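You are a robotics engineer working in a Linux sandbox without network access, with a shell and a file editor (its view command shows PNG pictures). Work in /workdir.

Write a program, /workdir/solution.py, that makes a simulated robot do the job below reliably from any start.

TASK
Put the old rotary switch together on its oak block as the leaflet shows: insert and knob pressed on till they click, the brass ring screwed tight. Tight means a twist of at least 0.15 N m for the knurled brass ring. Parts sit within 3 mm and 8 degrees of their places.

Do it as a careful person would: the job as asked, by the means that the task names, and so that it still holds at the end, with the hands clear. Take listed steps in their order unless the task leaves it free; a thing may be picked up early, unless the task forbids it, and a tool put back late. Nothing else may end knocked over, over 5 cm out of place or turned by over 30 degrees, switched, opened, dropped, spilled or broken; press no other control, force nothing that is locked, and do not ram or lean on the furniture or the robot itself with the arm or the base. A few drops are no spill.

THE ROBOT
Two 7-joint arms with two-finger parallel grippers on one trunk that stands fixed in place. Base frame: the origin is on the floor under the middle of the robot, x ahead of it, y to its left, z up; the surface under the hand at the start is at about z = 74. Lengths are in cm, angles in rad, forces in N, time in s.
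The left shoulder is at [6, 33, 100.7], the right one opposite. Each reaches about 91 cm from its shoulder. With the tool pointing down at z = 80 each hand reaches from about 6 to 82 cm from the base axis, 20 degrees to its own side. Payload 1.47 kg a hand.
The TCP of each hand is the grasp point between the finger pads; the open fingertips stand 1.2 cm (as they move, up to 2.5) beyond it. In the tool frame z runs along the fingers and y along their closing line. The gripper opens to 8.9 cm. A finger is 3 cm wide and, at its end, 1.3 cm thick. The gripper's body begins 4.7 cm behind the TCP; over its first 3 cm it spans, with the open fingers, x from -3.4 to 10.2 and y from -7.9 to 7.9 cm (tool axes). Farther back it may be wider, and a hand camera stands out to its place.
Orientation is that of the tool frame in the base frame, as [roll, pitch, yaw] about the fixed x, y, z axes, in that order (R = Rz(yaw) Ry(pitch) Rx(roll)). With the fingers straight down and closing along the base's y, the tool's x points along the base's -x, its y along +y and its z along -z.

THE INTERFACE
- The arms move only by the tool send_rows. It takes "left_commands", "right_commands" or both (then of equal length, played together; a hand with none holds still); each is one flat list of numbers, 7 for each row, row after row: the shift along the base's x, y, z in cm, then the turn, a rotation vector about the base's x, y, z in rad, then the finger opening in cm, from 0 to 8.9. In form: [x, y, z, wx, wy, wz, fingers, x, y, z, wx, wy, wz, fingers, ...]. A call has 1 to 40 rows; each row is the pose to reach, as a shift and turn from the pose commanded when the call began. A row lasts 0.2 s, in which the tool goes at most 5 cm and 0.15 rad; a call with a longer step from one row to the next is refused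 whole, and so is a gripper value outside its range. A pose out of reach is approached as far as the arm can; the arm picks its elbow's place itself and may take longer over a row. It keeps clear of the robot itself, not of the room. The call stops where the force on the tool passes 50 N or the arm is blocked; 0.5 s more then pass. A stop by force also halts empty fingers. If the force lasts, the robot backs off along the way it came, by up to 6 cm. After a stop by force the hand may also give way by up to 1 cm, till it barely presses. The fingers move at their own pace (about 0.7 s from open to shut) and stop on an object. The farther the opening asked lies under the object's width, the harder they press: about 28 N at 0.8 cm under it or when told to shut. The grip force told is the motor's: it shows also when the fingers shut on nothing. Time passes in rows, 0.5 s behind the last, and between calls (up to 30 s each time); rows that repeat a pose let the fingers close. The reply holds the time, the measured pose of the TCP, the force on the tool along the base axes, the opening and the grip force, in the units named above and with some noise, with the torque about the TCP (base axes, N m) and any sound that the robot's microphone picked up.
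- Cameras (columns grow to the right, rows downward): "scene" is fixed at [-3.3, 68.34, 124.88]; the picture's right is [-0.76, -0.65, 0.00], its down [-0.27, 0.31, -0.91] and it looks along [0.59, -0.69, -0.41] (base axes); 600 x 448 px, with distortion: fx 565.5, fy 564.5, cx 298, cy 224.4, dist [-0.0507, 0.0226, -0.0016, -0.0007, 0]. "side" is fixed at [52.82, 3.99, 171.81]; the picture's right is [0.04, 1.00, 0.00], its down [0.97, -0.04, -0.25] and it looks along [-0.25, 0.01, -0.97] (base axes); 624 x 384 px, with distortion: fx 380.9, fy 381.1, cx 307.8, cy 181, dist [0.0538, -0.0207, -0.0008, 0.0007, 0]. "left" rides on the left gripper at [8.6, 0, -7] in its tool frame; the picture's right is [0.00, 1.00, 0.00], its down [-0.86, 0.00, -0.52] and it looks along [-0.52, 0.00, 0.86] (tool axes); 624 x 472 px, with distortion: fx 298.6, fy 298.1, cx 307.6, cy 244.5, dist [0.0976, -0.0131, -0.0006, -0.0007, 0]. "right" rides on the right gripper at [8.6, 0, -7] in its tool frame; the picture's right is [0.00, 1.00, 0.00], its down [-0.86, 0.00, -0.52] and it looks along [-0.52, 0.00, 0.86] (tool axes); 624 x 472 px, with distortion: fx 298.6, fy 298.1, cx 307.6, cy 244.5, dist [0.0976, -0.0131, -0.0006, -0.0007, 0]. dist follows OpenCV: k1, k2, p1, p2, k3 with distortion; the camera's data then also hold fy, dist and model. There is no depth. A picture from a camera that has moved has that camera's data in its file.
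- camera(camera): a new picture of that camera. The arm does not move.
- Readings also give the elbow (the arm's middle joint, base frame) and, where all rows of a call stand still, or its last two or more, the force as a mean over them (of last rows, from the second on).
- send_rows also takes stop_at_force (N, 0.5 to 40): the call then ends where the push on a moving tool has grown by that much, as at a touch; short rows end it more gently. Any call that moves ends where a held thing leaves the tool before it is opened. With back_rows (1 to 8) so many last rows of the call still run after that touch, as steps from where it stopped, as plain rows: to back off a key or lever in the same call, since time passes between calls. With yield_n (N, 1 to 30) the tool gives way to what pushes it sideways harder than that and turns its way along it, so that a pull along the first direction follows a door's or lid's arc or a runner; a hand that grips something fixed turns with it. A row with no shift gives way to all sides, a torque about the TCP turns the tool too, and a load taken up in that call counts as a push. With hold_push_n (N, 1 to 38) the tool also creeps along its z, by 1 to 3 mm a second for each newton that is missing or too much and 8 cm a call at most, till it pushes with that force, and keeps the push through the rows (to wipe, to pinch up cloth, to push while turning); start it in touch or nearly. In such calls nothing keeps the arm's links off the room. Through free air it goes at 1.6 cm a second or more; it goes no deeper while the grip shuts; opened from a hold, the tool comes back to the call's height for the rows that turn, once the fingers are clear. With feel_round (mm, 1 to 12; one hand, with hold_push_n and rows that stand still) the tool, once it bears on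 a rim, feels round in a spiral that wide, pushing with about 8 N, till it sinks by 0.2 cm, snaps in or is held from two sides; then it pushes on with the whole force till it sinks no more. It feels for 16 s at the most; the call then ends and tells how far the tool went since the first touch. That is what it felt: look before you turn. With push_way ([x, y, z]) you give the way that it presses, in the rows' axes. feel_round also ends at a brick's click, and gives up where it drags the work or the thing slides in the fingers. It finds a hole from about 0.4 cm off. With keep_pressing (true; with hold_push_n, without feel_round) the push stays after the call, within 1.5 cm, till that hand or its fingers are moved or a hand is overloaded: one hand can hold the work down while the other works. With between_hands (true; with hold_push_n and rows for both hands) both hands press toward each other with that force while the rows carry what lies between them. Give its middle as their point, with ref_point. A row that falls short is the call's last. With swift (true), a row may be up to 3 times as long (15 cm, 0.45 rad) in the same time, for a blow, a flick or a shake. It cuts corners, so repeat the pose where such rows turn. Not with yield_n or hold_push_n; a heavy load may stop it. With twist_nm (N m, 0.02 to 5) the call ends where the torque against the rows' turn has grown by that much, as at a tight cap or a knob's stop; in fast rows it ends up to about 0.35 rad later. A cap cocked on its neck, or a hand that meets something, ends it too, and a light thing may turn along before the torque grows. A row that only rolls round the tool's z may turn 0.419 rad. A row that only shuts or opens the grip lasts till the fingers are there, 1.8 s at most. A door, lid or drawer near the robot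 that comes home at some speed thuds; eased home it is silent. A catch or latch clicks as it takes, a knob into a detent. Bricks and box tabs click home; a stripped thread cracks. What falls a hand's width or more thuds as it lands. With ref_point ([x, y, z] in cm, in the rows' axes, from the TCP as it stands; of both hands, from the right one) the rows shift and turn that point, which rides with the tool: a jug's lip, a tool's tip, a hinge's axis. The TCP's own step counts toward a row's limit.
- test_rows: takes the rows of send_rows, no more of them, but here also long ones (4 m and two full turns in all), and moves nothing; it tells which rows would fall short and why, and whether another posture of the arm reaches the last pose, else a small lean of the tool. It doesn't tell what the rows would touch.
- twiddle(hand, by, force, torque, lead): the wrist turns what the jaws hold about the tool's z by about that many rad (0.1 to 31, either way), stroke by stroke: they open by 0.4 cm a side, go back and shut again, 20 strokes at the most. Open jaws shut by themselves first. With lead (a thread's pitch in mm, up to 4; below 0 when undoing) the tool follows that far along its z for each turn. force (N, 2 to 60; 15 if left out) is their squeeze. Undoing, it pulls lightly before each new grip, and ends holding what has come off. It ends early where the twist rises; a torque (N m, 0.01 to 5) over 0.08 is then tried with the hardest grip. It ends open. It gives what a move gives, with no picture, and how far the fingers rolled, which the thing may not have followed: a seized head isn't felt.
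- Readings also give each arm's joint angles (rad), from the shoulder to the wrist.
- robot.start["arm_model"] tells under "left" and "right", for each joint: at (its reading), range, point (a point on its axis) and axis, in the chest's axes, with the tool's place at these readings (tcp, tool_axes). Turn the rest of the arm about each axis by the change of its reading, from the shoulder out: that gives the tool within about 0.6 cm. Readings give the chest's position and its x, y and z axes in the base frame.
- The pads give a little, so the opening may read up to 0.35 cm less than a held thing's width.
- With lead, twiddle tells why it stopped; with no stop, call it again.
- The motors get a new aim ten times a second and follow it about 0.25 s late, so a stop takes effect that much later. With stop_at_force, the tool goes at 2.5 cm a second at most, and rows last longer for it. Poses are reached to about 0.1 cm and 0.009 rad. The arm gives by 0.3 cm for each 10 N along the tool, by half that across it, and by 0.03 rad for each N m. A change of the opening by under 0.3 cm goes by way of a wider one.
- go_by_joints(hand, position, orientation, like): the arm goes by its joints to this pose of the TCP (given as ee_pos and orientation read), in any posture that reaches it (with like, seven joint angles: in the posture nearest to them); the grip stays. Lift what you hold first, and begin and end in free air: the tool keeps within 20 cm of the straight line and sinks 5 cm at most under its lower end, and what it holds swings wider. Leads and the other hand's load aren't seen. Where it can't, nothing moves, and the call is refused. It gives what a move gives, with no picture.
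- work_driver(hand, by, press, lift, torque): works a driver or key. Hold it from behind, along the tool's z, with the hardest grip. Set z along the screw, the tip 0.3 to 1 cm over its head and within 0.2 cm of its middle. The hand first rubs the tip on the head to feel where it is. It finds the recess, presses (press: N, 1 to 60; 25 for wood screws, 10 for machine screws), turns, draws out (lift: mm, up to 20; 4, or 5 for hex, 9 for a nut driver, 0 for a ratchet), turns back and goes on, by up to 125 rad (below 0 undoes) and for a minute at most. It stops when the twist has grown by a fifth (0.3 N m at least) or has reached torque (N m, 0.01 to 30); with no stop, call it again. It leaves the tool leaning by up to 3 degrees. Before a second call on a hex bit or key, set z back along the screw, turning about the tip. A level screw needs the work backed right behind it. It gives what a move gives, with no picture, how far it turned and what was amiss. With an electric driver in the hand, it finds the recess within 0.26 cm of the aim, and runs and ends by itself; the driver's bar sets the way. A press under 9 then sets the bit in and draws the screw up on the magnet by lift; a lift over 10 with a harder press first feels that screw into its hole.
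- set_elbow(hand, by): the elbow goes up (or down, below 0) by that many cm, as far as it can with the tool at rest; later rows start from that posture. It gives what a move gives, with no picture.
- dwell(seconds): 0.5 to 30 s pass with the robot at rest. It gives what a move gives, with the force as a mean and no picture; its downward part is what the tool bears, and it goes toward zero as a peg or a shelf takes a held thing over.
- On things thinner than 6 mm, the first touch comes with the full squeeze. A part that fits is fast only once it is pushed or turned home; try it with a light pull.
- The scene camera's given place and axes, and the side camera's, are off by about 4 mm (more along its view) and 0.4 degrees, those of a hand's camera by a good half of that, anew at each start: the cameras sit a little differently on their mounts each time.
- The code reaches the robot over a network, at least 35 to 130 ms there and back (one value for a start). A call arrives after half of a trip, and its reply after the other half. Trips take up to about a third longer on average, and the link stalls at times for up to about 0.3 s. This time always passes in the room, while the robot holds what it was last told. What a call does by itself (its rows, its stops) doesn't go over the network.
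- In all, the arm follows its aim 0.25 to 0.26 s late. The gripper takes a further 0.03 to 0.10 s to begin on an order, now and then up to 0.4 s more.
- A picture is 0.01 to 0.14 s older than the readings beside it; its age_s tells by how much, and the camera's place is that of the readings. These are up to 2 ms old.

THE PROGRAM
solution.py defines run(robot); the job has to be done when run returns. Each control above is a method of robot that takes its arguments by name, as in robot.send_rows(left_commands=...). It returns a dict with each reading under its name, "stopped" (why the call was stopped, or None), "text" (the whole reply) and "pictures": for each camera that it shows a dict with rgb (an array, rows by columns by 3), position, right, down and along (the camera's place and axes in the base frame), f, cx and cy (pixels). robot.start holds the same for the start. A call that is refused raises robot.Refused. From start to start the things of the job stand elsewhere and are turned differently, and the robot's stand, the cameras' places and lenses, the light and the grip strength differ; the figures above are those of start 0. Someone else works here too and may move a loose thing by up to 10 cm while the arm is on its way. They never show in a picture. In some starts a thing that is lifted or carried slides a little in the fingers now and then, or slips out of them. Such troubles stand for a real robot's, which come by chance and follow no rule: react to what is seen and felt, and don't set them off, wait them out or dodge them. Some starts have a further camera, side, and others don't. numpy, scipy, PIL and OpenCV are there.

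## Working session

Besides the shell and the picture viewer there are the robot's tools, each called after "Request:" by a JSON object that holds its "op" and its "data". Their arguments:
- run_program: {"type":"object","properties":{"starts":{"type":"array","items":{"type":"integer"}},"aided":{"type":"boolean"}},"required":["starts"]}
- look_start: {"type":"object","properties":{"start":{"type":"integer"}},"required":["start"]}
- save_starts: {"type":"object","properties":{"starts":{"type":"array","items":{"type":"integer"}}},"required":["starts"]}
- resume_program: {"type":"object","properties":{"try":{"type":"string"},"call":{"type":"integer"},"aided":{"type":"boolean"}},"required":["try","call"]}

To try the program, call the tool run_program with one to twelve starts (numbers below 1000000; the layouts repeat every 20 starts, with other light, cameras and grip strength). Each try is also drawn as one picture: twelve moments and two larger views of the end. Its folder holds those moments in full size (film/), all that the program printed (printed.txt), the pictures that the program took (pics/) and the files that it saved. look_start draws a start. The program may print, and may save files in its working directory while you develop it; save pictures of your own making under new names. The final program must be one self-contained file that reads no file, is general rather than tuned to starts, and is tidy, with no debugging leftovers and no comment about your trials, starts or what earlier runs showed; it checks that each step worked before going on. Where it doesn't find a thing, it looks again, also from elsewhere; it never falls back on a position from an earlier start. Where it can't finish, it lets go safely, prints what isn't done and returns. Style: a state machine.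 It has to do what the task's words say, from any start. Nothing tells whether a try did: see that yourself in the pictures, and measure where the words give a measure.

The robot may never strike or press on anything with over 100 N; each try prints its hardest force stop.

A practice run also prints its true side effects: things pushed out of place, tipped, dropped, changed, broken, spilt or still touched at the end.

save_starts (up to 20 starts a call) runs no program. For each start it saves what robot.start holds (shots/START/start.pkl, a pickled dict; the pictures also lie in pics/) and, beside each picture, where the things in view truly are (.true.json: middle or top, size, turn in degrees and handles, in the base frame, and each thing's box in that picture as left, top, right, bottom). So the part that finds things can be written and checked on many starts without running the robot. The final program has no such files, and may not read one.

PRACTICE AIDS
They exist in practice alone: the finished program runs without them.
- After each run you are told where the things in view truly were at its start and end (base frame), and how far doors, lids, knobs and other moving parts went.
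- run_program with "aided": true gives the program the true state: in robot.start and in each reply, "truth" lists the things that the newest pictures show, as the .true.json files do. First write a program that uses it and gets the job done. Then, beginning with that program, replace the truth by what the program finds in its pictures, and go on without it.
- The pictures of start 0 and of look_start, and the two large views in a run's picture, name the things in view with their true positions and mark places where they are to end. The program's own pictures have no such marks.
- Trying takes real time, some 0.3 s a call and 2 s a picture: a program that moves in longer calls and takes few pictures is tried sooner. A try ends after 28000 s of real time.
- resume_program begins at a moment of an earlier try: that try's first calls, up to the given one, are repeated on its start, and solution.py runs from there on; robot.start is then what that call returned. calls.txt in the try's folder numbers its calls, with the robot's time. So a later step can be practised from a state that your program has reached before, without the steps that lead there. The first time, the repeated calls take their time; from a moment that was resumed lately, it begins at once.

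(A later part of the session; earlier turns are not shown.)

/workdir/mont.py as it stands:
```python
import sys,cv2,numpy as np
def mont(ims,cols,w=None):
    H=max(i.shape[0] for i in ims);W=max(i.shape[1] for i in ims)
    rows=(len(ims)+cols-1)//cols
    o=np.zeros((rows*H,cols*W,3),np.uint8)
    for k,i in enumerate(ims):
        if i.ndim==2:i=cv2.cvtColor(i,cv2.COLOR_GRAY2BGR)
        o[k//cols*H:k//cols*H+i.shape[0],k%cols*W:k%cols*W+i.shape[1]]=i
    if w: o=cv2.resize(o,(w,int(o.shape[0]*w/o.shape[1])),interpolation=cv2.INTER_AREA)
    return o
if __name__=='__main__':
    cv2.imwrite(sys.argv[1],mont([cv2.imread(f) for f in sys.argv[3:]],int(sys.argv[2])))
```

View /workdir/runs/071_start408/film.png

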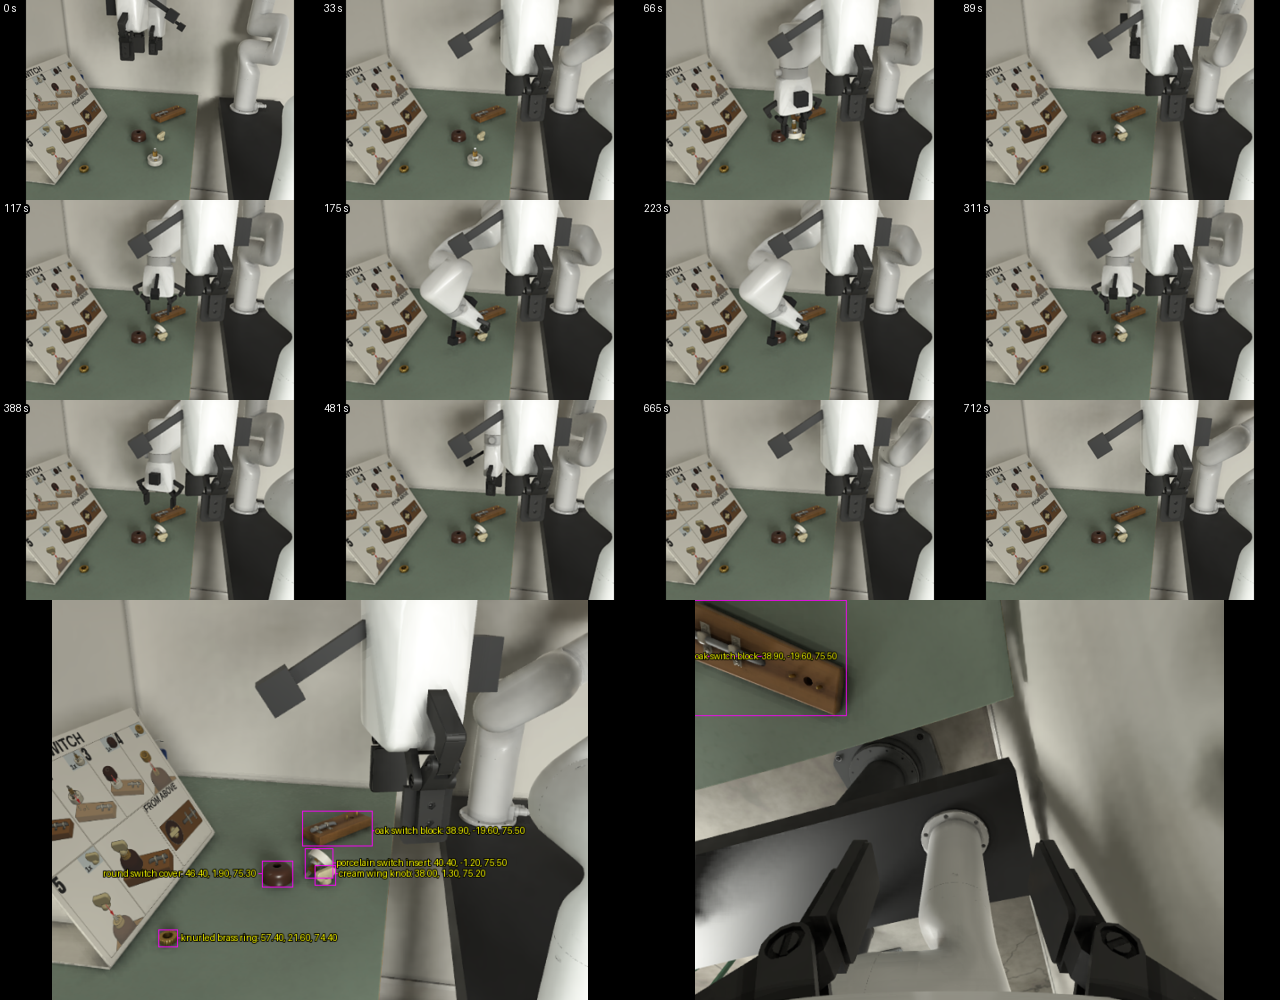

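```bash
cd /workdir && n=$(grep -n 'SEE search_anyhow.*30.91, -2.2' runs/071_start405/log.txt | cut -d: -f1); awk -v n=$n 'NR>=n && NR<=n+42' runs/071_start405/log.txt | cut -c1-230 | sed 's/E\[[^]]*\] j[-0-9.]*//' | grep -v FIT; grep -B8 'ring: stopped in row 3' runs/071_start405/log.txt | head -9 | cut -c1-260;  echo ==== 406; grep -A6 '^DROP' runs/071_start406/log.txt | cut -c1-220 | tail -4; n=$(grep -n -m1 'nowhere' runs/071_start406/log.txt | cut -d: -f1); awk -v n=$n 'NR>=n' runs/071_start406/log.txt | grep -E -m14 'SEE search insert True|regrip|grasp|!!' | cut -c1-220
```

```text
  SEE search_anyhow ring True [0.94, 0.94, 0.94] <[30.91, -2.2, 79.37] -2.5>  err=[0.01, 0.0, 0.07]/56
== GRASP ring clicks 1 turns 0.00
  [986] r grip<grasp [32.24, 2.8, 86.42] y-77 F[0.6, -0.1, -0.3] Tz-0.01 o4.58 g0  block=[30.88, -2.23, 74.0]/-83/0 ring=[30.9, -2.2, 79.3]/-59/0 
  [988] r swing<travel [31.63, 0.28, 87.25] y-157 F[-0.1, -0.2, -0.2] Tz-0.02 o4.58 g0  block=[30.88, -2.23, 74.0]/-83/0 ring=[30.9, -2.2, 79.3]/-59/0 
  [990] r swing<travel [30.94, -2.29, 88.07] y124 F[-0.6, -0.5, 0.1] Tz-0.01 o4.58 g0  block=[30.88, -2.23, 74.0]/-83/0 ring=[30.9, -2.2, 79.3]/-59/0 
  LOOK v124 sight<grasp
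  SEE search ring True [0.93] <[30.91, -2.22, 79.37] -33.7>  err=[0.01, -0.02, 0.07]/25
  [992] r move<grasp [30.88, -2.27, 85.05] y124 F[1.4, -0.2, -0.1] Tz-0.03 o4.58 g0  block=[30.88, -2.23, 74.0]/-83/0 ring=[30.9, -2.2, 79.3]/-59/0 inhand=[-0.05, -0.05, 5.75] 
  LOOK v125 sight<grasp
  SEE search ring True [0.96] <[30.92, -2.21, 79.37] -60.9>  err=[0.02, -0.01, 0.07]/-2
  [994] r move<grasp [30.88, -2.21, 82.07] y124 F[-1.0, 0.2, 0.1] Tz-0.01 o4.58 g0  block=[30.88, -2.23, 74.0]/-83/0 ring=[30.9, -2.2, 79.3]/-59/0 inhand=[0.0, -0.02, 2.77] 
  LOOK v126 grasp<<module>
  SEE follow ring True [0.92] <[30.91, -2.18, 79.37] -53.8>  err=[0.01, 0.02, 0.07]/5
  [996] r grip<grasp [30.89, -2.2, 82.09] y124 F[0.0, -0.3, 0.9] Tz-0.03 o2.58 g28  block=[30.88, -2.23, 74.0]/-83/0 ring=[30.9, -2.2, 79.3]/-59/0 inhand=[0.01, -0.0, 2.79] 
  [997] r move<rise [31.0, -2.2, 83.56] y124 F[-0.3, -0.2, -2.9] Tz0.02 o2.58 g28  block=[30.98, -2.03, 75.0]/-83/2 ring=[31.0, -2.2, 80.7]/-59/2 inhand=[0.01, 0.0, 2.86] 
  [999] r move<rise [30.88, -2.32, 85.98] y124 F[0.2, 0.3, -2.7] Tz0.04 o2.58 g29  block=[30.68, -2.03, 77.0]/-83/4 ring=[30.9, -2.3, 83.1]/-59/4 inhand=[0.0, -0.02, 2.88] 
== LOCATE ring clicks 1 turns 0.00
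== ALIGN ring clicks 1 turns 0.00
  [1000] r swing<travel [30.88, -2.18, 86.02] y124 F[-0.5, -0.2, -2.7] Tz0.03 o2.58 g27  block=[30.68, -1.93, 77.0]/-83/4 ring=[30.9, -2.2, 83.1]/-59/4 inhand=[0.03, -0.0, 2.92] 
  [1001] r move<align [30.86, -2.21, 85.89] y124 F[0.2, -0.2, -3.2] Tz0.0 o2.58 g28  block=[30.68, -1.93, 76.9]/-83/5 ring=[30.9, -2.2, 83.0]/-59/4 inhand=[0.02, -0.03, 2.89] 
  LOOK v127 align<_align
  HELD <[-0.0, -0.02, 2.68] 178.0>
  SEE search block False [0.3, 0.22, 0.19]  
!! ring: the block is not under the hand
== RECOVER ring clicks 1 turns 0.00
  [1008] r move<rise [30.78, -2.2, 87.04] y124 F[0.1, -0.1, -2.9] Tz-0.01 o2.58 g28  block=[30.58, -1.83, 77.9]/-83/5 ring=[30.8, -2.2, 84.2]/-59/5 inhand=[0.02, -0.01, 2.84] 
== LOCATE ring clicks 1 turns 0.00
== SET_DOWN ring clicks 1 turns 0.00
  [1011] r swing<travel [35.88, -0.14, 86.66] y-166 F[0.3, 0.7, -2.9] Tz0.04 o2.58 g28  block=[35.51, -0.23, 77.5]/-13/5 ring=[35.9, -0.1, 83.8]/11/5 inhand=[0.03, -0.03, 2.86] 
  [1014] r swing<travel [40.93, 1.91, 86.29] y-94 F[-0.5, -0.4, -3.0] Tz-0.01 o2.58 g28  block=[40.86, 1.49, 77.1]/57/5 ring=[40.9, 1.9, 83.4]/82/5 inhand=[-0.01, -0.02, 2.89] 
  [1016] r swing<travel [46.01, 3.96, 86.0] y-23 F[1.0, -0.1, -1.6] Tz0.02 o2.58 g28  block=[46.35, 3.81, 76.8]/128/6 ring=[46.0, 4.0, 83.1]/154/5 inhand=[0.02, 0.02, 2.9] 
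  [1017] r move<set_down [46.39, 4.24, 81.41] y-23 F[-0.4, -0.4, -1.3] Tz0.04 o2.56 g28  block=[46.35, 4.21, 74.0]/128/0 ring=[46.4, 4.3, 79.3]/149/0 inhand=[0.02, 0.04, 2.11] | heard: pop stops so far: 1, the
!! ring: stopped in row 5 (right hand): the force on the tool passed its limit at 50 N (the readings are from after the stop); the commanded pose is now the measured one
== RECOVER ring clicks 0 turns 0.00
  [1018] r move<rise [46.39, 4.16, 86.91] y-23 F[-0.2, -0.7, -0.6] Tz0.01 o2.56 g28  block=[46.35, 4.21, 74.0]/128/0 ring=[46.3, 4.2, 84.8]/149/0 inhand=[0.1, -0.02, 2.11] | stops so far: 1, the hardest at 50 
== LOCATE ring clicks 0 turns 0.00
== SET_DOWN ring clicks 0 turns 0.00
  [1020] r swing<travel [46.03, 4.04, 85.98] y-23 F[0.5, -0.6, -2.2] Tz0.03 o2.56 g28  block=[46.35, 4.21, 74.0]/128/0 ring=[46.0, 4.0, 83.9]/149/1 inhand=[0.02, -0.05, 2.08] | stops so far: 1, the hardest at 
  [1022] r move<set_down [46.39, 4.44, 82.25] y-23 F[-10.0, -9.7, 42.9] Tz-0.02 o2.5 g28  block=[46.75, 4.71, 74.0]/128/0 ring=[46.3, 4.5, 80.3]/145/0 inhand=[0.12, -0.01, 1.95] | stops so far: 1, the hardest 
  LOOK v113 align<_align
  FIT measure_held ring 0.53 <[30.94, -2.15, 83.27] -25.7>
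  FIT measure_held ring 0.99 <[30.96, -2.13, 82.75] -26.7>
  FIT measure_held ring 0.71 <[30.95, -2.13, 82.37] -27.8>
  FIT measure_held ring 0.42 <[30.95, -2.13, 81.95] -26.3>
  HELD <[0.02, -0.02, 3.03] 154.2>
  SEE search block True [0.89] <[30.91, -2.2, 74.0] -82.5>  err=[0.03, 0.03, 0.0]/0
  [918] r move<align [30.88, -2.21, 84.46] y128 F[0.1, 0.5, -0.5] Tz-0.01 o0.98 g0 E[9, -30, 130] j1.8 block=[30.88, -2.23, 74.0]/-83/0 ring=[30.9, -2.2, 79.3]/-59/0 inhand=[0.02, -0.02, 5.16] | stopped in row 3 (right hand): the held thing left the tool
!! ring: stopped in row 3 (right hand): the held thing left the tool; the commanded pose is now the measured one
==== 406
  [61] r grip<_align [40.75, -12.09, 86.77] y-133 F[0.6, -0.5, 0.2] Tz0.02 o7.47 g0 E[7, -31, 130] j-0.4 block=[41.42, -10.62, 74.0]/101/0 insert=[28.8, -17.1, 73.7]/38/90 
  [63] r _align<<module> [40.75, -12.09, 86.77] y-133 F[0.7, 0.4, -0.6] Tz0.0 o7.47 g0 E[7, -31, 130] j-0.4 block=[41.42, -10.62, 74.0]/101/0 insert=[32.7, -37.1, -2.5]/137/122 | heard: thud, thud
!! insert: dropped on purpose
== RECOVER insert clicks 0 turns 0.00
!! insert: the insert is nowhere to be seen
  SEE search insert True [0.71] <[55.27, 47.35, 74.0] 21.8>  err=[19.07, 81.75, 75.9]/54
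  [707] l grip<regrip [40.62, -11.35, 87.14] y78 F[1.1, 0.0, -0.5] Tz-0.02 o5.8 g0 E[17, 21, 126] j-0.9 block=[41.42, -10.62, 74.0]/101/0 insert=[36.2, -34.4, -1.9]/-32/124 
  LOOK v112 regrip<<module>
  [718] l move<regrip [55.23, 47.12, 79.45] y109 F[-0.3, -0.6, 0.4] Tz-0.03 o5.8 g0 E[23, 32, 125] j-1.6 block=[41.42, -10.62, 74.0]/101/0 insert=[36.2, -34.4, -1.9]/-32/124 | stopped in row 18 (left hand): the force on 
!! insert: the fingers met something
!! insert: the insert is nowhere to be seen
!! Not done: insert, cover, ring, screw, knob, check
!! sounds {'heard': 1, 'thud': 2} real 1369 sim 1240.2 pics 197
```

```bash
cd /workdir && for s in 400 407 409; do echo "== $s"; grep -A9 '^DROP' runs/071_start$s/log.txt | tail -10 | cut -c1-220| sed 's/E\[[^]]*\] j[-0-9.]*//'; done; grep -E 'LOOK' runs/071_start409/log.txt | sed -n 12,40p | awk '{printf "%s:%s ",$2,$3}'; echo;  grep -E 'LOOK' runs/071_start407/log.txt | sed -n 12,40p | awk '{printf "%s:%s ",$2,$3}'; cat off.py
```

```text
== 400
DROP cover over -0.27
  [419] r swing<travel [44.54, 0.32, 86.03] y-84 F[1.0, 0.4, -0.7] Tz-0.03 o5.35 g28  block=[35.22, 10.8, 74.0]/-89/0 cover=[44.6, 0.1, 83.2]/115/5 inhand=[0.05, 0.04, 2.84] 
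  [420] r swing<travel [39.15, 4.76, 86.02] y-133 F[0.3, 0.6, 0.6] Tz0.04 o5.35 g28  block=[35.22, 10.8, 74.0]/-89/0 cover=[38.9, 4.5, 82.9]/67/10 inhand=[0.22, 0.01, 3.13] 
  [422] r swing<travel [33.7, 9.06, 85.98] y178 F[0.8, -0.6, -0.9] Tz-0.03 o5.35 g28  block=[35.22, 10.8, 74.0]/-89/0 cover=[33.3, 9.1, 82.7]/18/15 inhand=[0.51, -0.03, 3.27] 
  [423] r move<travel [33.71, 9.03, 85.18] y178 F[0.3, 1.2, 0.1] Tz-0.03 o5.35 g28  block=[35.22, 10.8, 74.0]/-89/0 cover=[33.3, 9.0, 81.9]/18/15 inhand=[0.49, 0.04, 3.27] 
  [424] r grip<_align [33.71, 9.02, 85.18] y178 F[0.1, -0.2, -0.7] Tz-0.02 o7.51 g0  block=[35.22, 10.8, 74.0]/-89/0 cover=[27.1, -7.8, 4.4]/71/162 | heard: thud
  [427] r _align<<module> [33.71, 9.03, 85.18] y178 F[0.6, -0.5, 0.6] Tz0.02 o7.51 g0  block=[35.22, 10.8, 74.0]/-89/0 cover=[61.1, -9.9, 0.0]/-50/0 
!! cover: dropped on purpose
== RECOVER cover clicks 1 turns 0.00
  [428] r grip<back_off [33.71, 9.02, 85.18] y178 F[0.0, 0.2, -0.4] Tz0.01 o8.9 g0  block=[35.22, 10.8, 74.0]/-89/0 cover=[61.1, -9.9, 0.0]/-50/0 
== 407
DROP insert free 1.12
  [61] r swing<travel [43.1, -2.48, 85.96] y-29 F[0.1, -0.2, -1.2] Tz0.0 o4.56 g28  block=[45.88, -13.0, 74.0]/65/0 insert=[43.1, -2.5, 83.2]/-102/0 inhand=[-0.0, -0.03, 2.76] 
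  [62] r swing<travel [44.59, -11.02, 85.98] y-43 F[-0.1, 0.6, -0.2] Tz-0.03 o4.56 g28  block=[45.88, -13.0, 74.0]/65/0 insert=[44.6, -11.0, 83.2]/-115/1 inhand=[-0.0, 0.03, 2.78] 
  [63] r swing<travel [46.13, -19.6, 85.99] y-57 F[0.1, 0.2, -0.7] Tz-0.01 o4.56 g28  block=[45.88, -13.0, 74.0]/65/0 insert=[46.1, -19.6, 83.2]/-130/0 inhand=[0.02, -0.03, 2.79] 
  [65] r swing<travel [46.17, -19.59, 85.96] y-57 F[0.4, -0.4, -0.9] Tz-0.02 o4.56 g28  block=[45.88, -13.0, 74.0]/65/0 insert=[46.1, -19.5, 82.4]/-131/22 inhand=[-1.19, -0.01, 3.36] 
  [66] r swing<travel [46.13, -19.61, 86.01] y-57 F[-1.0, 0.1, -0.8] Tz0.02 o4.56 g28  block=[45.88, -13.0, 74.0]/65/0 insert=[46.0, -19.4, 82.1]/-134/43 inhand=[-2.48, -0.0, 3.04] 
  [68] r swing<travel [46.11, -19.64, 86.0] y-58 F[0.7, -0.4, -0.8] Tz-0.02 o4.56 g28  block=[45.88, -13.0, 74.0]/65/0 insert=[46.0, -19.4, 82.3]/-140/65 inhand=[-3.22, 0.02, 1.84] 
  [69] r grip<_align [46.1, -19.64, 85.99] y-58 F[0.4, -0.3, 0.9] Tz-0.01 o7.47 g0  block=[45.88, -12.9, 74.0]/65/0 insert=[51.3, -45.6, 73.1]/-44/90 
  [72] r _align<<module> [46.1, -19.64, 85.99] y-58 F[0.5, 0.4, 0.8] Tz0.01 o7.47 g0  block=[45.88, -12.9, 74.0]/65/0 insert=[71.5, -56.4, 71.6]/-57/123 
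!! insert: dropped on purpose
== 409
DROP insert over -0.06
  [73] l swing<travel [50.61, 8.34, 85.99] y51 F[0.6, 0.1, -0.6] Tz-0.01 o4.58 g28  block=[56.55, 6.92, 74.0]/-139/0 insert=[50.6, 8.4, 83.3]/124/1 inhand=[0.03, 0.05, 2.69] 
  [74] l swing<travel [58.04, 7.16, 85.93] y62 F[-1.0, -0.2, -2.0] Tz-0.01 o4.58 g28  block=[56.55, 6.92, 74.0]/-139/0 insert=[58.0, 7.2, 83.1]/135/3 inhand=[0.14, 0.05, 2.83] 
  [76] l move<travel [57.99, 7.09, 85.13] y62 F[0.3, 0.6, -0.2] Tz-0.01 o4.58 g28  block=[56.55, 6.92, 74.0]/-139/0 insert=[58.0, 7.1, 82.3]/135/3 inhand=[0.14, -0.01, 2.83] 
  [77] l grip<_align [58.0, 7.1, 85.13] y62 F[0.1, 0.1, 0.3] Tz-0.02 o7.48 g0  block=[56.55, 6.92, 74.0]/-139/0 insert=[64.3, 2.0, 71.6]/-5/123 
  [79] l _align<<module> [57.99, 7.1, 85.13] y62 F[0.3, 0.5, 0.1] Tz0.02 o7.48 g0  block=[56.55, 6.92, 74.0]/-139/0 insert=[64.3, 2.0, 71.7]/-4/123 
!! insert: dropped on purpose
== RECOVER insert clicks 0 turns 0.00
  [81] l grip<back_off [58.0, 7.1, 85.13] y62 F[-0.2, 0.5, -0.1] Tz-0.03 o8.9 g0  block=[56.55, 6.92, 74.0]/-139/0 insert=[64.3, 2.0, 71.7]/-4/123 
  [82] l move<rise [58.04, 7.1, 86.99] y62 F[-0.7, -0.8, -0.3] Tz-0.02 o8.9 g0  block=[56.55, 6.92, 74.0]/-139/0 insert=[64.3, 2.0, 71.7]/-4/123 
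v011:sight<grasp v012:sight<grasp v013:grasp<<module> v014:find<locate v015:find<locate v016:find<locate v017:look_round<find v018:look_round<find v019:find<locate v020:look_round<find v021:look_round<find v022:look_round<find v023:look_round<find v024:look_round<find v025:find<locate v026:find<locate v027:find<locate v028:look_round<find v029:find<locate v030:find<locate v031:find<locate v032:look_round<find v033:look_round<find v034:look_round<find v035:look_round<find v036:look_round<find v037:find<locate v038:find<locate v039:find<locate 
v011:grasp<<module> v012:find<locate v013:find<locate v014:look_round<find v015:find<locate v016:find<locate v017:look_round<find v018:look_round<find v019:look_round<find v020:look_round<find v021:look_round<find v022:find<locate v023:find<locate v024:find<locate v025:look_round<find v026:look_round<find v027:look_round<find v028:look_round<find v029:find<locate v030:find<locate v031:find<locate v032:find<locate v033:look_round<find v034:look_round<find v035:look_round<find v036:find<locate v037:look_round<find v038:look_round<find v039:look_round<find import pickle,glob,sys,os
import numpy as np,cv2
from mont import mont
class FH:
    def __init__(s,m): s.mount=m;s.calibrated=False
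def loadv(M,f,hand=None):
    d=pickle.load(open(f,'rb'))
    if d.get('jpg') is not None:d['rgb']=cv2.imdecode(d['jpg'],1)
    h=hand or FH(M.Pose(*d['mount']))
    v=M.View(d,h,M.Pose(*d['tool']),d['opening']);v.truth=d.get('truth');v.d=d
    return v
NAMES={'oak switch block':'block','porcelain switch insert':'insert','round switch cover':'cover','knurled brass ring':'ring','cream wing knob':'knob'}
def tposes(M,truth):
    o={}
    for t in truth:
        if t['name'] in NAMES:
            n=NAMES[t['name']];a=np.radians(t['yaw']);c=np.array(t['centre'],float);c[2]=t['foot_top_z'][0]
            if n=='block': c[:2]-=4.3*np.array([np.cos(a),np.sin(a)])
            o[n]=M.upright(c,a)
    return o
def draw(v,names,B,n=450,pad=16):
    u=np.vstack([v.outline(k,B)[1] for k in names])
    if not len(u): return np.zeros((n,n,3),np.uint8)
    lo=u.min(0);hi=u.max(0);m=(lo+hi)/2;k=n/((hi-lo).max()+pad)
    A=np.array([[k,0,n/2-k*m[0]],[0,k,n/2-k*m[1]]])
    im=cv2.warpAffine(np.ascontiguousarray(v.rgb[...,::-1]),A,(n,n),flags=cv2.INTER_CUBIC)
    for q in u: cv2.circle(im,tuple(np.round((A@[*q,1])*8).astype(int).tolist()),9,(255,0,255),-1,cv2.LINE_AA,3)
    return im
```

```bash
cd /workdir && ls && cmp solution.py sol_063.py && wc -l src/*.py solution.py && du -sh /workdir
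```

```text
__pycache__
al.py
backup_src.tgz
build.sh
core.py
dbg.py
dev.py
drop.py
ev.py
exp1.py
exp2.py
exp3.py
exp4.py
exp5.py
exp6.py
exp7.py
exp8.py
fit0.py
flip.py
g0.py
ho.py
lib0.py
lint.py
log.py
miss.py
mk.sh
mont.py
mv.py
off.py
pics
pr.sh
runs
shots
sl.py
slides.py
sol.py
sol_048.py
sol_060.py
sol_063.py
solution.py
src
src_048
src_060
src_063
st.py
start0
t1.py
t10.py
t14.py
t2.py
t20.py
t21.py
t22.py
t23.py
t24.py
t25.py
t26.py
t3.py
t4.py
t5.py
t6.py
t7.py
t8.py
t9.py
tmp
vv.py
xb.py
xp.py
xq.py
   246 src/a_geometry.py
   290 src/b_vision.py
   204 src/c_scene.py
   206 src/d_hand.py
   605 src/e_job.py
  1551 solution.py
  3102 total
1.2G	/workdir
```

```bash
cd /workdir && cat src/e_job.py
```

```text
# ---------------------------------------------------------------- the job

HOVER = 9.2
BACKED_OFF = Pose([0, 0, -8])
TRIES, VISITS = 14, 40

# The wrist's angle and the lean for pictures from several sides.
ALL_ROUND = ((2.5, 0), (1.5, 0.35), (1.2, -0.25), (0.5, 0), (-0.9, 0))

PITCH = 0.1
FREE_TURNS = 5.75
STROKE, NIP = 4.2, 0.4
REQUIRED, TIGHT, FIRM = 0.15, 0.17, 0.28


class State(Enum):
    SURVEY = auto()
    LOCATE = auto()
    CALIBRATE = auto()
    GRASP = auto()
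    REGRIP = auto()
    DRAG = auto()
    HAND_OVER = auto()
    SET_DOWN = auto()
    ALIGN = auto()
    SEAT = auto()
    INSPECT = auto()
    SCREW = auto()
    TIGHTEN = auto()
    PROVE = auto()
    STRAIGHTEN = auto()
    CHECK = auto()
    RECOVER = auto()
    STOP = auto()


class Job:
    """The state machine: each state is a method that does a step, checks it and returns the next state."""

    def __init__(self, robot):
        self.robot, self.scene, self.sounds = robot, Scene(), Counter()
        self.hands = [Hand(robot, name, self.scene, self.sounds) for name in ("left", "right")]
        self.hand = None
        self.steps = ["insert", "cover", "ring", "screw", "knob", "check"]
        self.setbacks, self.visits, self.doubts = Counter(), Counter(), []
        self.held = None  # the part's pose in the fingers
        self.put_back = None  # the hand's lean at which the held part is to go back on the table
        self.astray = False  # the part may lie anyhow
        self.released = False  # the part was let go on the switch
        self.heading = None  # the block's yaw before the screwing
        self.flats = None  # the wrist's angle, less the block's yaw, at which the pads lie flat on the knurl
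        self.turns, self.proofs = 0.0, []

    def run(self):
        state = State.SURVEY
        while state is not State.STOP and self.setbacks[self.step] < TRIES and self.visits[self.step, state] < VISITS:
            self.visits[self.step, state] += 1
            try:
                state = getattr(self, state.name.lower())()
            except (Setback, self.robot.Refused, ValueError) as reason:
                print(f"{self.step}: {reason}")
                self.setbacks[self.step] += 1
                state = State.RECOVER
        self.let_go()
        left = self.doubts + self.steps
        print("Not done: " + ", ".join(left) if left else "The switch is put together.")

    @property
    def step(self):
        return self.steps[0]

    @property
    def clicks(self):
        return self.sounds["snap"] - self.sounds["pop"]

    @property
    def block(self):
        return self.scene.bodies["block"]

    def advance(self):
        self.steps.pop(0)
        self.released = False
        return State.LOCATE if self.steps else State.STOP

    # -- finding things

    def survey(self):
        for hand in self.hands:
            self.take_stock(View(self.robot.start["pictures"][hand.name], hand, hand.pose, hand.opening))
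        for hand in self.hands:
            hand.swing(hand.aim)  # draws the elbow in
            hand.travel(hand.parking)
            self.take_stock(hand.look())
        return State.LOCATE

    def take_stock(self, view):
        self.scene.note_table(view)
        for name in sorted(self.scene.missing):
            if name != self.step or not self.astray:
                self.scene.search(view, name)

    def use(self, hand):
        if self.hand not in (None, hand):
            self.hand.travel(self.hand.parking)
        self.hand = hand

    def sight(self, name):
        """Measure a thing in a new picture, wherever it is in it."""
        view = self.hand.look()
        if not self.scene.search(view, name):
            self.scene.missing.add(name)
            raise Setback(f"the {name} is not in sight")
        return view

    def lookouts(self, name):
        """Hands and poses to look from: at the thing's last place first, then all over the table."""
        spots = [(40, 0), (40, -28), (40, 28), (58, -25), (58, 25), (28, 0)]
        if name in self.scene.bodies:
            spots.insert(0, self.scene.bodies[name].p[:2])
        for wrists in ((2.5, -2.5), (1.2, -1.2, 0.0)):
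            for spot in (np.r_[spot, TABLE] for spot in spots):
                hands = sorted(self.hands, key=lambda hand: hand.distance(spot) - 15 * (hand is self.hand))
                for wrist in wrists:
                    poses = [(hand, hand.viewing(spot, wrist, 0, 44)) for hand in hands]
                    yield from [(hand, pose) for hand, pose in poses
                                if hand.reaches(pose) and self.scene.headroom(pose, hand.opening) > 1][:1]

    def look_round(self, spot):
        """Pictures of a spot from several sides."""
        hand, views = self.hand, []
        hand.grip(8.9)
        for wrist, lean in ALL_ROUND:
            poses = [hand.viewing(spot, side * wrist, lean, distance)
                     for side in (hand.side, -hand.side) for distance in (21, 25)]
            poses = [pose for pose in poses if hand.reaches(pose) and self.scene.clearance(pose, hand.opening) > 1]
            if poses:
                hand.travel(poses[0])
                views.append(hand.look())
        return views

    def find(self, name):
        """Look for a missing thing from place to place; for a part, also examine the patches of its colour."""
        scene, lookouts, tried = self.scene, self.lookouts(name), []
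        while name in scene.missing:
            hand, pose = next(lookouts, (None, None))
            if hand is None:
                self.setbacks[self.step] += TRIES // 2
                self.astray = False
                raise Setback(f"the {name} is nowhere to be seen")
            self.use(hand)
            hand.travel(pose)
            view = hand.look()
            self.take_stock(view)
            patches = scene.strays(view, name, scene.bodies.get(name, pose).p) if name in PARTS else []
            for spot in (patch.place for patch in patches[:2]):
                if name in scene.missing and sum(np.linalg.norm(spot - other) < 3 for other in tried) < 2:
                    tried.append(spot)
                    self.use(max(self.hands, key=lambda hand: (self.within_reach(hand, spot), hand.calibrated)))
                    views = self.look_round(spot)
                    if len(views) > 1 and scene.search_anyhow(views, name, spot):
                        self.astray = False

    def within_reach(self, hand, p):
        return hand.reaches(hand.posed([*p[:2], CRUISE + 2], 0.0))

    def locate(self):
        """Make sure of the things for this step, and choose the hand."""
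        if self.put_back is not None:
            return State.SET_DOWN
        needed = ["block"] + [self.step] * (self.step in PARTS and not self.released and not self.held)
        for name in needed:
            self.find(name)
        if not self.held:
            places = [self.scene.bodies[name].p for name in needed]
            coming = [self.block.p] + [pose.p for pose in self.scene.present.values()]
            self.use(max(self.hands, key=lambda hand: ([self.within_reach(hand, p) for p in reversed(places)],
                                                       hand.calibrated, -max(map(hand.distance, coming)))))
        if not self.within_reach(self.hand, self.block.p):
            if not self.held and len(needed) == 1:
                raise Setback("the block is out of reach")
            self.put_back = 0.0 if self.held else None
            return State.SET_DOWN if self.held else State.GRASP
        if not self.hand.calibrated and not self.held:
            return State.CALIBRATE
        if self.step not in PARTS:
            return State[self.step.upper()]
        return State.INSPECT if self.released else State.ALIGN if self.held else State.GRASP

    def calibrate(self):
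        """Find how the camera sits on the gripper, from pictures of the block taken from several sides."""
        hand, mount, views = self.hand, self.hand.mount, self.look_round(self.block([1.5, 0, 2]))
        if not any([self.scene.search(view, "block") for view in views]):
            self.scene.missing.add("block")
            raise Setback("the block is not in sight")
        bodies, quality = fit(views, self.scene.stack, self.scene.present, 1.0, calibrate=True)
        if quality < 0.85:
            hand.mount = mount
            self.scene.missing.add("block")
            raise Setback("the pictures of the block disagree")
        self.scene.bodies.update(bodies)
        hand.calibrated = True
        return State.LOCATE

    # -- moving the parts

    def best_pose(self, p, yaws, opening, but):
        """Of the tool poses with these yaws at a place, the one with room, a view of the tips and an easy wrist."""
        hand, scene = self.hand, self.scene

        def merit(pose):
            room = min(2.0, scene.clearance(pose, opening, but))
            sees = room > 0.1 and scene.in_sight(pose(hand.mount.p), pose([0, 0, 2.4]), but)
            return room + 2 * sees - 0.2 * abs(abs(hand.wrist(pose)) - 1.9)

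        return hand.choose([pointing_down(p, yaw) for yaw in yaws], merit)

    def grasp_pose(self):
        part, body = PARTS[self.step], self.scene.bodies[self.step]
        keyed = {"insert": np.pi / 2 + np.linspace(-0.6, 0.6, 5), "knob": [0.0]}
        yaws = np.add.outer([body.yaw, body.yaw + np.pi], keyed.get(self.step, np.arange(0, np.pi, 0.2))).ravel()
        return self.best_pose(body.p + UP * (part.tip + fingertip(part.width)), yaws, part.width + 2, [self.step])

    def grasp(self):
        hand, name, part, bodies = self.hand, self.step, PARTS[self.step], self.scene.bodies
        if bodies[name].tilt > 0.1 or not hand.reaches(hand.posed(bodies[name].p + 2.4 * UP, 0.0)):
            return State.REGRIP
        goal, expected = self.grasp_pose(), bodies[name]
        if self.scene.clearance(goal, part.width + 2, [name]) < 0.1:
            return State.REGRIP
        hand.grip(part.width + 2)
        hand.travel(goal.at_height(max(goal.p[2] + 6, CRUISE + 2)))
        for height in (hand.aim.p[2], max(goal.p[2] + 3, CRUISE - 3)):
            if height < hand.aim.p[2]:
                hand.move(goal.at_height(height))
            self.sight(name)
            shift, turn = bodies[name].p - expected.p, wrap(bodies[name].yaw - expected.yaw, np.pi) * part.keyed
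            if np.linalg.norm(shift) > 1.5 or abs(turn) > 0.3:
                return State.LOCATE
            goal, expected = pointing_down(goal.p + shift, goal.yaw + turn), bodies[name]
        if hand.move(goal, 0.5, stop_at_force=4):
            raise Setback("the fingers met something")
        hand.settle(goal, 0.1)
        self.scene.follow(hand.look(), name, span=0.4)
        hand.grip(part.width - 1.5)
        if not hand.holds(part.width):
            raise Setback(f"the fingers did not close on the {name}")
        self.lift()
        return State.LOCATE

    def regrip(self):
        """Take a part that lies askew, hemmed in or at the end of the reach, in order to set it down better."""
        hand, name, body = self.hand, self.step, self.scene.bodies[self.step]
        for goal, width, lean in regrips(name, body):
            stages = ((goal, 1.2), (goal, 0), (goal.shifted(2 * UP), 1.2), (goal.at_height(CRUISE), 1.2))
            if all(self.scene.clearance(pose, width + play, [name]) > 0.1 for pose, play in stages) \
                    and hand.reaches(goal) and hand.reaches(goal.at_height(CRUISE)):
                break
        else:
            return State.DRAG
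        hand.grip(width + 1.2)
        hand.travel(goal.at_height(CRUISE))
        hand.settle(goal.at_height(CRUISE), 0.1)
        if body.tilt < 0.1 and self.scene.search(hand.look(), name) \
                and np.linalg.norm(self.scene.bodies[name].p - body.p) > 1:
            return State.LOCATE
        if hand.move(goal, 0.4, stop_at_force=4) and hand.pose.p[2] > goal.p[2] + 0.3:
            raise Setback("the fingers met something")
        hand.grip(0)
        if not hand.holding:
            raise Setback(f"the fingers did not close on the {name}")
        self.put_back = lean
        self.lift()
        return State.HAND_OVER if upturned_cover(name, body) and lean > 0.95 else State.SET_DOWN

    def drag(self):
        """Pull a part that cannot be taken away from the block, with the shut fingers on its top."""
        hand, name = self.hand, self.step
        cloud = self.scene.bodies[name](CLOUDS[name])
        away = self.block.R[:, 1] * np.sign(self.block.inverse()(cloud.mean(0))[1])
        top = np.r_[cloud.mean(0)[:2], cloud[:, 2].max() + fingertip(0)]
        goal = self.best_pose(top + 0.9 * away, self.block.yaw + np.arange(0, 2 * np.pi, np.pi / 4), 0, [name])
        if self.scene.gap_to_block(cloud) < 3 and self.scene.clearance(goal, 0, [name]) > -0.1:
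            hand.grip(0)
            hand.travel(goal.at_height(CRUISE))
            if hand.move(goal.shifted(-0.7 * UP), 0.2, stop_at_force=3):
                hand.move(hand.aim.shifted(4 * away), 0.3)
        raise Setback(f"there was no room to take the {name}")

    def lift(self):
        hand = self.hand
        self.held = hand.pose.inverse() @ self.scene.bodies[self.step]
        self.scene.lose(self.step)
        hand.rise(hand.aim.p[2] + 1.5, 0.5)
        hand.rise(CRUISE)

    def measure_held(self, view):
        """Measure the part in the fingers, where it may have slid down."""
        name, tool, best = self.step, view.tool, 0.4
        if not self.hand.holds(PARTS[name].width):
            raise Setback(f"the {name} has left the fingers")
        guesses = [tool @ self.held.shifted([0, -self.held.p[1], slide]) for slide in (0, 0.4, 0.8, 1.2)]
        for guess in guesses:
            bodies, quality = fit([view], [name], {name: guess}, 0.25, IN_HAND, tool.R)
            if quality > best + 0.03:
                best, self.held = quality, tool.inverse() @ bodies[name]

    def carrying(self, foot, yaw):
        """The tool pose with this yaw that brings the held part's foot to a place."""
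        tool = pointing_down([0, 0, 0], yaw)
        return tool.shifted(foot - tool(self.held.p))

    def set_down(self):
        """Put the held part on a free spot of the table, if possible in the middle where both hands reach."""
        hand, name, scene, lean = self.hand, self.step, self.scene, self.put_back
        hanging = -(pointing_down([0, 0, 0], 0, lean) @ self.held)(CLOUDS[name])[:, 2].min()
        height = TABLE + max(hanging, reach_down(hand.opening, lean) + 0.2)
        poses = [hand.posed([x, y, height], wrist, lean)
                 for x in range(34, 56, 4) for y in range(-32, 33, 4) for wrist in (-2.0, -1.3, 1.3, 2.0)]
        goal = hand.choose(poses, lambda pose: min(5, scene.clearance(pose, 8.9), scene.clearance(pose, 0))
                           - 0.3 * max(0, abs(pose.p[1]) - 12) - 0.1 * abs(pose.p[0] - 45)
                           - 0.02 * np.linalg.norm(pose.p - hand.aim.p))
        hand.travel(goal.at_height(CRUISE))
        hand.move(goal.shifted(2.5 * UP))
        hand.move(goal.shifted(-0.4 * UP), 0.2, stop_at_force=3)
        if hand.pose.p[2] > goal.p[2] + 1.8:
            raise Setback(f"found no footing for the {name}")
        scene.bodies[name] = hand.pose @ self.held
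        self.held, self.put_back, self.astray = None, None, True
        hand.grip(hand.opening + 2)
        hand.rise(CRUISE)
        return State.LOCATE

    def hand_over(self):
        """Hold the cover out level, so that the other hand can take it by its dome and stand it up."""
        giver, part = self.hand, PARTS["cover"]
        taker = idle = next(hand for hand in self.hands if hand is not giver)
        poses = [pointing_down([x, y * giver.side, z], -1.8 * giver.side, -1.4)
                 for z in (CRUISE + 1, CRUISE + 6) for x in (40, 44, 36) for y in (4, 8, 0)]
        giver.travel(giver.choose(poses, lambda pose: min(
            1.5, *(self.scene.clearance(pose @ Pose(share * BACKED_OFF.p), 8.9) for share in (0, 0.5, 1)))))
        body = giver.pose @ self.held
        across, down = giver.pose.R[:, 1], -body.R[:, 2]
        y = np.cross(down, across) / np.linalg.norm(np.cross(down, across))
        poses = [Pose(body(UP * fingertip(part.width)), np.c_[np.cross(side, down), side, down]) for side in (y, -y)]
        goal = taker.choose(poses, lambda pose: -abs(taker.wrist(pose)))
        try:
            taker.grip(8.9)
            taker.travel(pointing_down((goal @ BACKED_OFF).p, goal.yaw))
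            taker.move(goal @ BACKED_OFF)
            if taker.move(goal, 0.4, stop_at_force=4):
                raise Setback("the fingers met something")
            taker.grip(0)
            if not taker.holds(part.width):
                raise Setback("the other hand did not close on the cover")
            self.hand, self.held, self.put_back, idle = taker, taker.pose.inverse() @ body, 0.0, giver
        finally:
            idle.grip(8.9)
            idle.move(idle.aim @ BACKED_OFF, 1.0)
            idle.travel(idle.parking)
        taker.move(pointing_down(taker.aim.p, taker.aim.yaw))
        return State.SET_DOWN

    def turn_to_fit(self):
        return wrap(self.block.yaw - (self.hand.pose @ self.held).yaw, np.pi) * PARTS[self.step].keyed

    def align(self):
        """Bring the part just over its place, measuring it and the block in the same pictures."""
        hand, part, axis = self.hand, PARTS[self.step], self.block.p
        yaws = hand.pose.yaw + self.turn_to_fit() + np.arange(0, 2 * np.pi, np.pi if part.keyed else 0.2)
        yaw = self.best_pose(axis + UP * (part.rest + self.held.p[2]), yaws, part.width + 1.5, self.scene.stack).yaw
        hand.travel(self.carrying(axis + UP * HOVER, yaw))
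        hand.move(self.carrying(axis + UP * min(HOVER, part.entry + 3), yaw))
        for within in (0.3, 0.06):
            view = hand.look()
            self.measure_held(view)
            if not self.scene.search(view, "block", {self.step: hand.pose @ self.held}):
                self.scene.missing.add("block")
                self.put_back = 0.0
                raise Setback("the block is not under the hand")
            if np.linalg.norm(self.block.p - axis) > 1.5:
                return State.LOCATE
            goal = self.carrying(self.block.p + UP * (part.entry + 0.5), hand.pose.yaw + self.turn_to_fit())
            hand.move(goal, 1.5)
            hand.settle(goal, within)
        return State.SEAT

    def lower(self):
        """Lower the part till it bears, nudging it past lead-ins and, for a keyed one, feeling round for them."""
        hand, name, part = self.hand, self.step, PARTS[self.step]
        home = hand.aim.at_height(TABLE + part.rest + self.held.p[2])
        for _ in range(3):
            touched = hand.move(home.shifted(-0.5 * UP), 0.15, stop_at_force=4)
            if not touched or hand.pose.p[2] < home.p[2] + 0.4:
                break
            hand.move(hand.aim.shifted(-0.4 * UP), 0.07)
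            if hand.push > 4:
                break
        if part.keyed and hand.pose.p[2] > home.p[2] + 0.4:
            hand.send([np.zeros(6)] * 2, hold_push_n=10, feel_round=3)
        if name == "ring" and not touched:
            self.held, self.put_back = self.held @ RING_TURNED_OVER, 0.0
            raise Setback("the ring slides over its thread, so it is upside down")
        if hand.pose.p[2] > home.p[2] + 0.4 or not touched:
            raise Setback(f"the {name} did not go on")

    def seat(self):
        """Put the part on and press a keyed one till it clicks. After a click it is fast and must not be lifted."""
        hand, name, part, snaps = self.hand, self.step, PARTS[self.step], self.sounds["snap"]
        try:
            self.lower()
            for _ in range(8 * part.keyed):
                if self.sounds["snap"] == snaps and hand.push < 15:
                    hand.move(hand.aim.shifted(-0.15 * UP), 0.1)
        except Setback:
            if not part.keyed or self.sounds["snap"] == snaps:
                raise
        if part.keyed and self.sounds["snap"] == snaps:
            raise Setback(f"the {name} did not click")
        hand.grip(part.width + 1.6)
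        self.held, self.released = None, True
        self.scene.put_on(name, part.rest)
        return State.INSPECT

    def inspect(self):
        """See that the part sits where it should; if one picture leaves a doubt, look from all sides."""
        name, part, scene = self.step, PARTS[self.step], self.scene
        self.hand.rise(CRUISE + 1)
        scene.put_on(name, part.rest)
        if not (scene.search_stack(self.sight("block"), name) and scene.sits(name, part.rest)):
            scene.lose(name)
            self.astray = True
            self.find(name)
        if scene.sits(name, part.rest):
            scene.put_on(name, part.rest)
            return self.advance()
        print(f"{name}: it does not sit in its place")
        if name == "ring" and scene.sits(name, part.seat):
            scene.bodies[name] = scene.bodies[name] @ RING_TURNED_OVER
        self.released = False
        return State.LOCATE

    # -- the ring

    def grip_ring(self, wrist):
        """Close the fingers round the ring, clear of the cover, with the wrist at this angle."""
        hand, scene, ring = self.hand, self.scene, PARTS["ring"]
        height = TABLE + ring.seat + 0.45 + fingertip(ring.width)
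        scene.put_on("ring", max(ring.seat, ring.rest - PITCH * self.turns))
        if hand.asked != ring.width + 1.3:
            hand.grip(ring.width + 1.3)
        if np.linalg.norm(self.block.at_height(height).p - hand.aim.p) < 1:
            hand.roll(wrist - hand.wrist(hand.aim))
        else:
            hand.travel(hand.posed(self.block.at_height(CRUISE).p, wrist))
            self.sight("block")
            if np.linalg.norm((self.block.p - hand.aim.p)[:2]) > 1:
                raise Setback("the block has moved")
            if hand.move(hand.posed(self.block.at_height(height).p, wrist), 0.5, stop_at_force=4):
                raise Setback("the fingers met something")
        if not scene.follow(hand.look(), "block"):
            raise Setback("the ring is not between the fingers")
        goal = hand.posed(self.block.at_height(height).p, wrist)
        hand.move(goal)
        hand.settle(goal, 0.1)
        hand.grip(0)
        if not hand.holds(ring.width):
            raise Setback("the fingers did not close on the ring")

    def screw(self):
        """Run the ring down by one long, light stroke, stopping short of its seat so that the block does not turn."""
        hand = self.hand
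        if self.heading is None:
            self.heading = self.block.yaw
        if self.turns > FREE_TURNS - 0.1:
            return State.TIGHTEN
        self.grip_ring(STROKE / 2)
        try:
            hand.roll(-min(STROKE, (FREE_TURNS - self.turns) * 2 * np.pi), 0.35, hold_push_n=3, twist_nm=0.1)
        finally:
            self.turns += (STROKE / 2 - hand.wrist(hand.pose)) / (2 * np.pi)
        hand.grip(PARTS["ring"].width + 1.3)
        return State.SCREW

    def release_ring(self):
        self.hand.press(1)
        self.hand.grip(PARTS["ring"].width + 1.3)
        self.hand.rise(CRUISE)
        self.sight("block")

    def tighten(self):
        """One slow stroke up to a firm twist and a nip beyond, pushing down hard so that the block stays put."""
        hand, twists, push = self.hand, [0.0], 22
        self.grip_ring(STROKE / 2)
        hand.press(push)
        while len(twists) < 32 and np.mean(twists[-2:]) < FIRM and sum(twist > TIGHT for twist in twists) < 5:
            hand.roll(-0.1, 0.06, hold_push_n=push)
            twists.append(hand.twist)
        hand.roll(-NIP, 0.04, hold_push_n=push)
        self.turns += 0.5
        self.release_ring()
        self.flats = hand.wrist(hand.pose) + 0.08 - self.block.yaw
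        if len(twists) == 32:
            raise Setback("the ring still turns freely")
        return State.PROVE

    def prove(self):
        """Under a hard push the fingers slide onto the cover and rub on it. So measure the twist under a light one."""
        hand, twists, push = self.hand, [0.0, 0.0], (10, 7, 5)[len(self.proofs) % 3]
        clear = TABLE + PARTS["ring"].seat + fingertip(PARTS["ring"].width) + 0.1
        self.grip_ring(wrap(self.flats + self.block.yaw))
        hand.press(push)
        while len(twists) < 10 and sorted(twists)[-2] < TIGHT:
            hand.roll(-0.04, hold_push_n=push)
            if hand.pose.p[2] < clear:
                break
            twists.append(hand.twist)
        self.release_ring()
        self.proofs.append(np.mean(sorted(twists)[-2:]))
        if max(self.proofs) < TIGHT and len(self.proofs) < 6:
            return State.PROVE if len(self.proofs) % 3 else State.TIGHTEN
        if max(self.proofs) < REQUIRED:
            self.doubts.append(f"the ring's twist (only {max(self.proofs):.2f} N m was felt)")
        return State.STRAIGHTEN

    def straighten(self):
        """Screwing drags the block round: turn it back by the tight ring, with too little twist to undo that."""
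        if not 0.25 < wrap(self.heading - self.block.yaw) < 1.5 or self.visits[self.step, State.STRAIGHTEN] > 4:
            return self.advance()
        self.grip_ring(wrap(self.flats + self.block.yaw))
        before = self.hand.pose.yaw
        self.hand.roll(wrap(self.heading - self.block.yaw), 0.04, twist_nm=0.1)
        self.scene.bodies.update(self.scene.turned("block", wrap(self.hand.pose.yaw - before)))
        self.release_ring()
        return State.STRAIGHTEN

    # -- the clicks

    def press_on(self, height, opening):
        """Press the fingertips on the switch at this height over the table, across the knob's wing."""
        hand = self.hand
        hand.grip(opening)
        yaws = hand.bearing(self.block.p) + np.arange(0.5, 2 * np.pi, 0.5)
        hand.travel(self.best_pose(self.block.p + UP * 14, yaws, opening, ()))
        self.sight("block")
        place = self.block.p + UP * (height + fingertip(opening))
        goal = self.best_pose(place, self.block.yaw + np.array([0, np.pi]), opening, self.scene.stack)
        hand.travel(goal.at_height(CRUISE + 1))
        hand.settle(goal.at_height(CRUISE + 1), 0.12)
        if hand.move(goal.shifted(-0.7 * UP), 0.25, stop_at_force=4):
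            hand.move(hand.aim.shifted(-0.3 * UP), 0.1)
        hand.move(hand.aim.shifted(UP), 0.3)
        hand.rise(CRUISE + 1)

    def check(self):
        """Work on the ring or the knob can spring the insert from its pins: press it home again by the cover."""
        self.press_on(PARTS["ring"].seat, PARTS["ring"].width + 1.1)
        if self.clicks < 2 and self.setbacks[self.step]:
            self.press_on(PARTS["knob"].seat + 2.5, 0)
        if self.clicks < 2:
            self.setbacks[self.step] += TRIES // 4
            raise Setback("a part was heard to come loose and has not clicked again")
        return self.advance()

    # -- when things go wrong

    def back_off(self):
        """Get back into free air, with the part if it is still in the fingers."""
        hand = self.hand
        if self.held and not hand.holding:
            self.scene.bodies[self.step] = hand.pose @ self.held
            self.held, self.put_back, self.astray = None, None, True
        if not self.held:
            hand.grip(hand.opening + 1.5)
        hand.rise(CRUISE + 1)

    def recover(self):
        """Trust a loose part's place no longer, and take a fresh grip on a held one that keeps failing."""
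        if self.hand is None:
            return State.SURVEY
        self.back_off()
        if self.held and self.put_back is None and self.setbacks[self.step] % 3 == 2:
            self.put_back = 0.0
        if self.step in PARTS and not self.released and self.step not in self.scene.missing:
            self.scene.lose(self.step)
            self.astray = True
        return State.LOCATE

    def let_go(self):
        """Put down what is held and take the hand away."""
        for _ in range(3 if self.hand else 0):
            try:
                self.back_off()
                if self.held:
                    self.put_back = self.put_back or 0.0
                    self.set_down()
                self.hand.travel(self.hand.parking)
                return
            except (Setback, self.robot.Refused) as reason:
                print(f"letting go: {reason}")


def run(robot):
    Job(robot).run()
```

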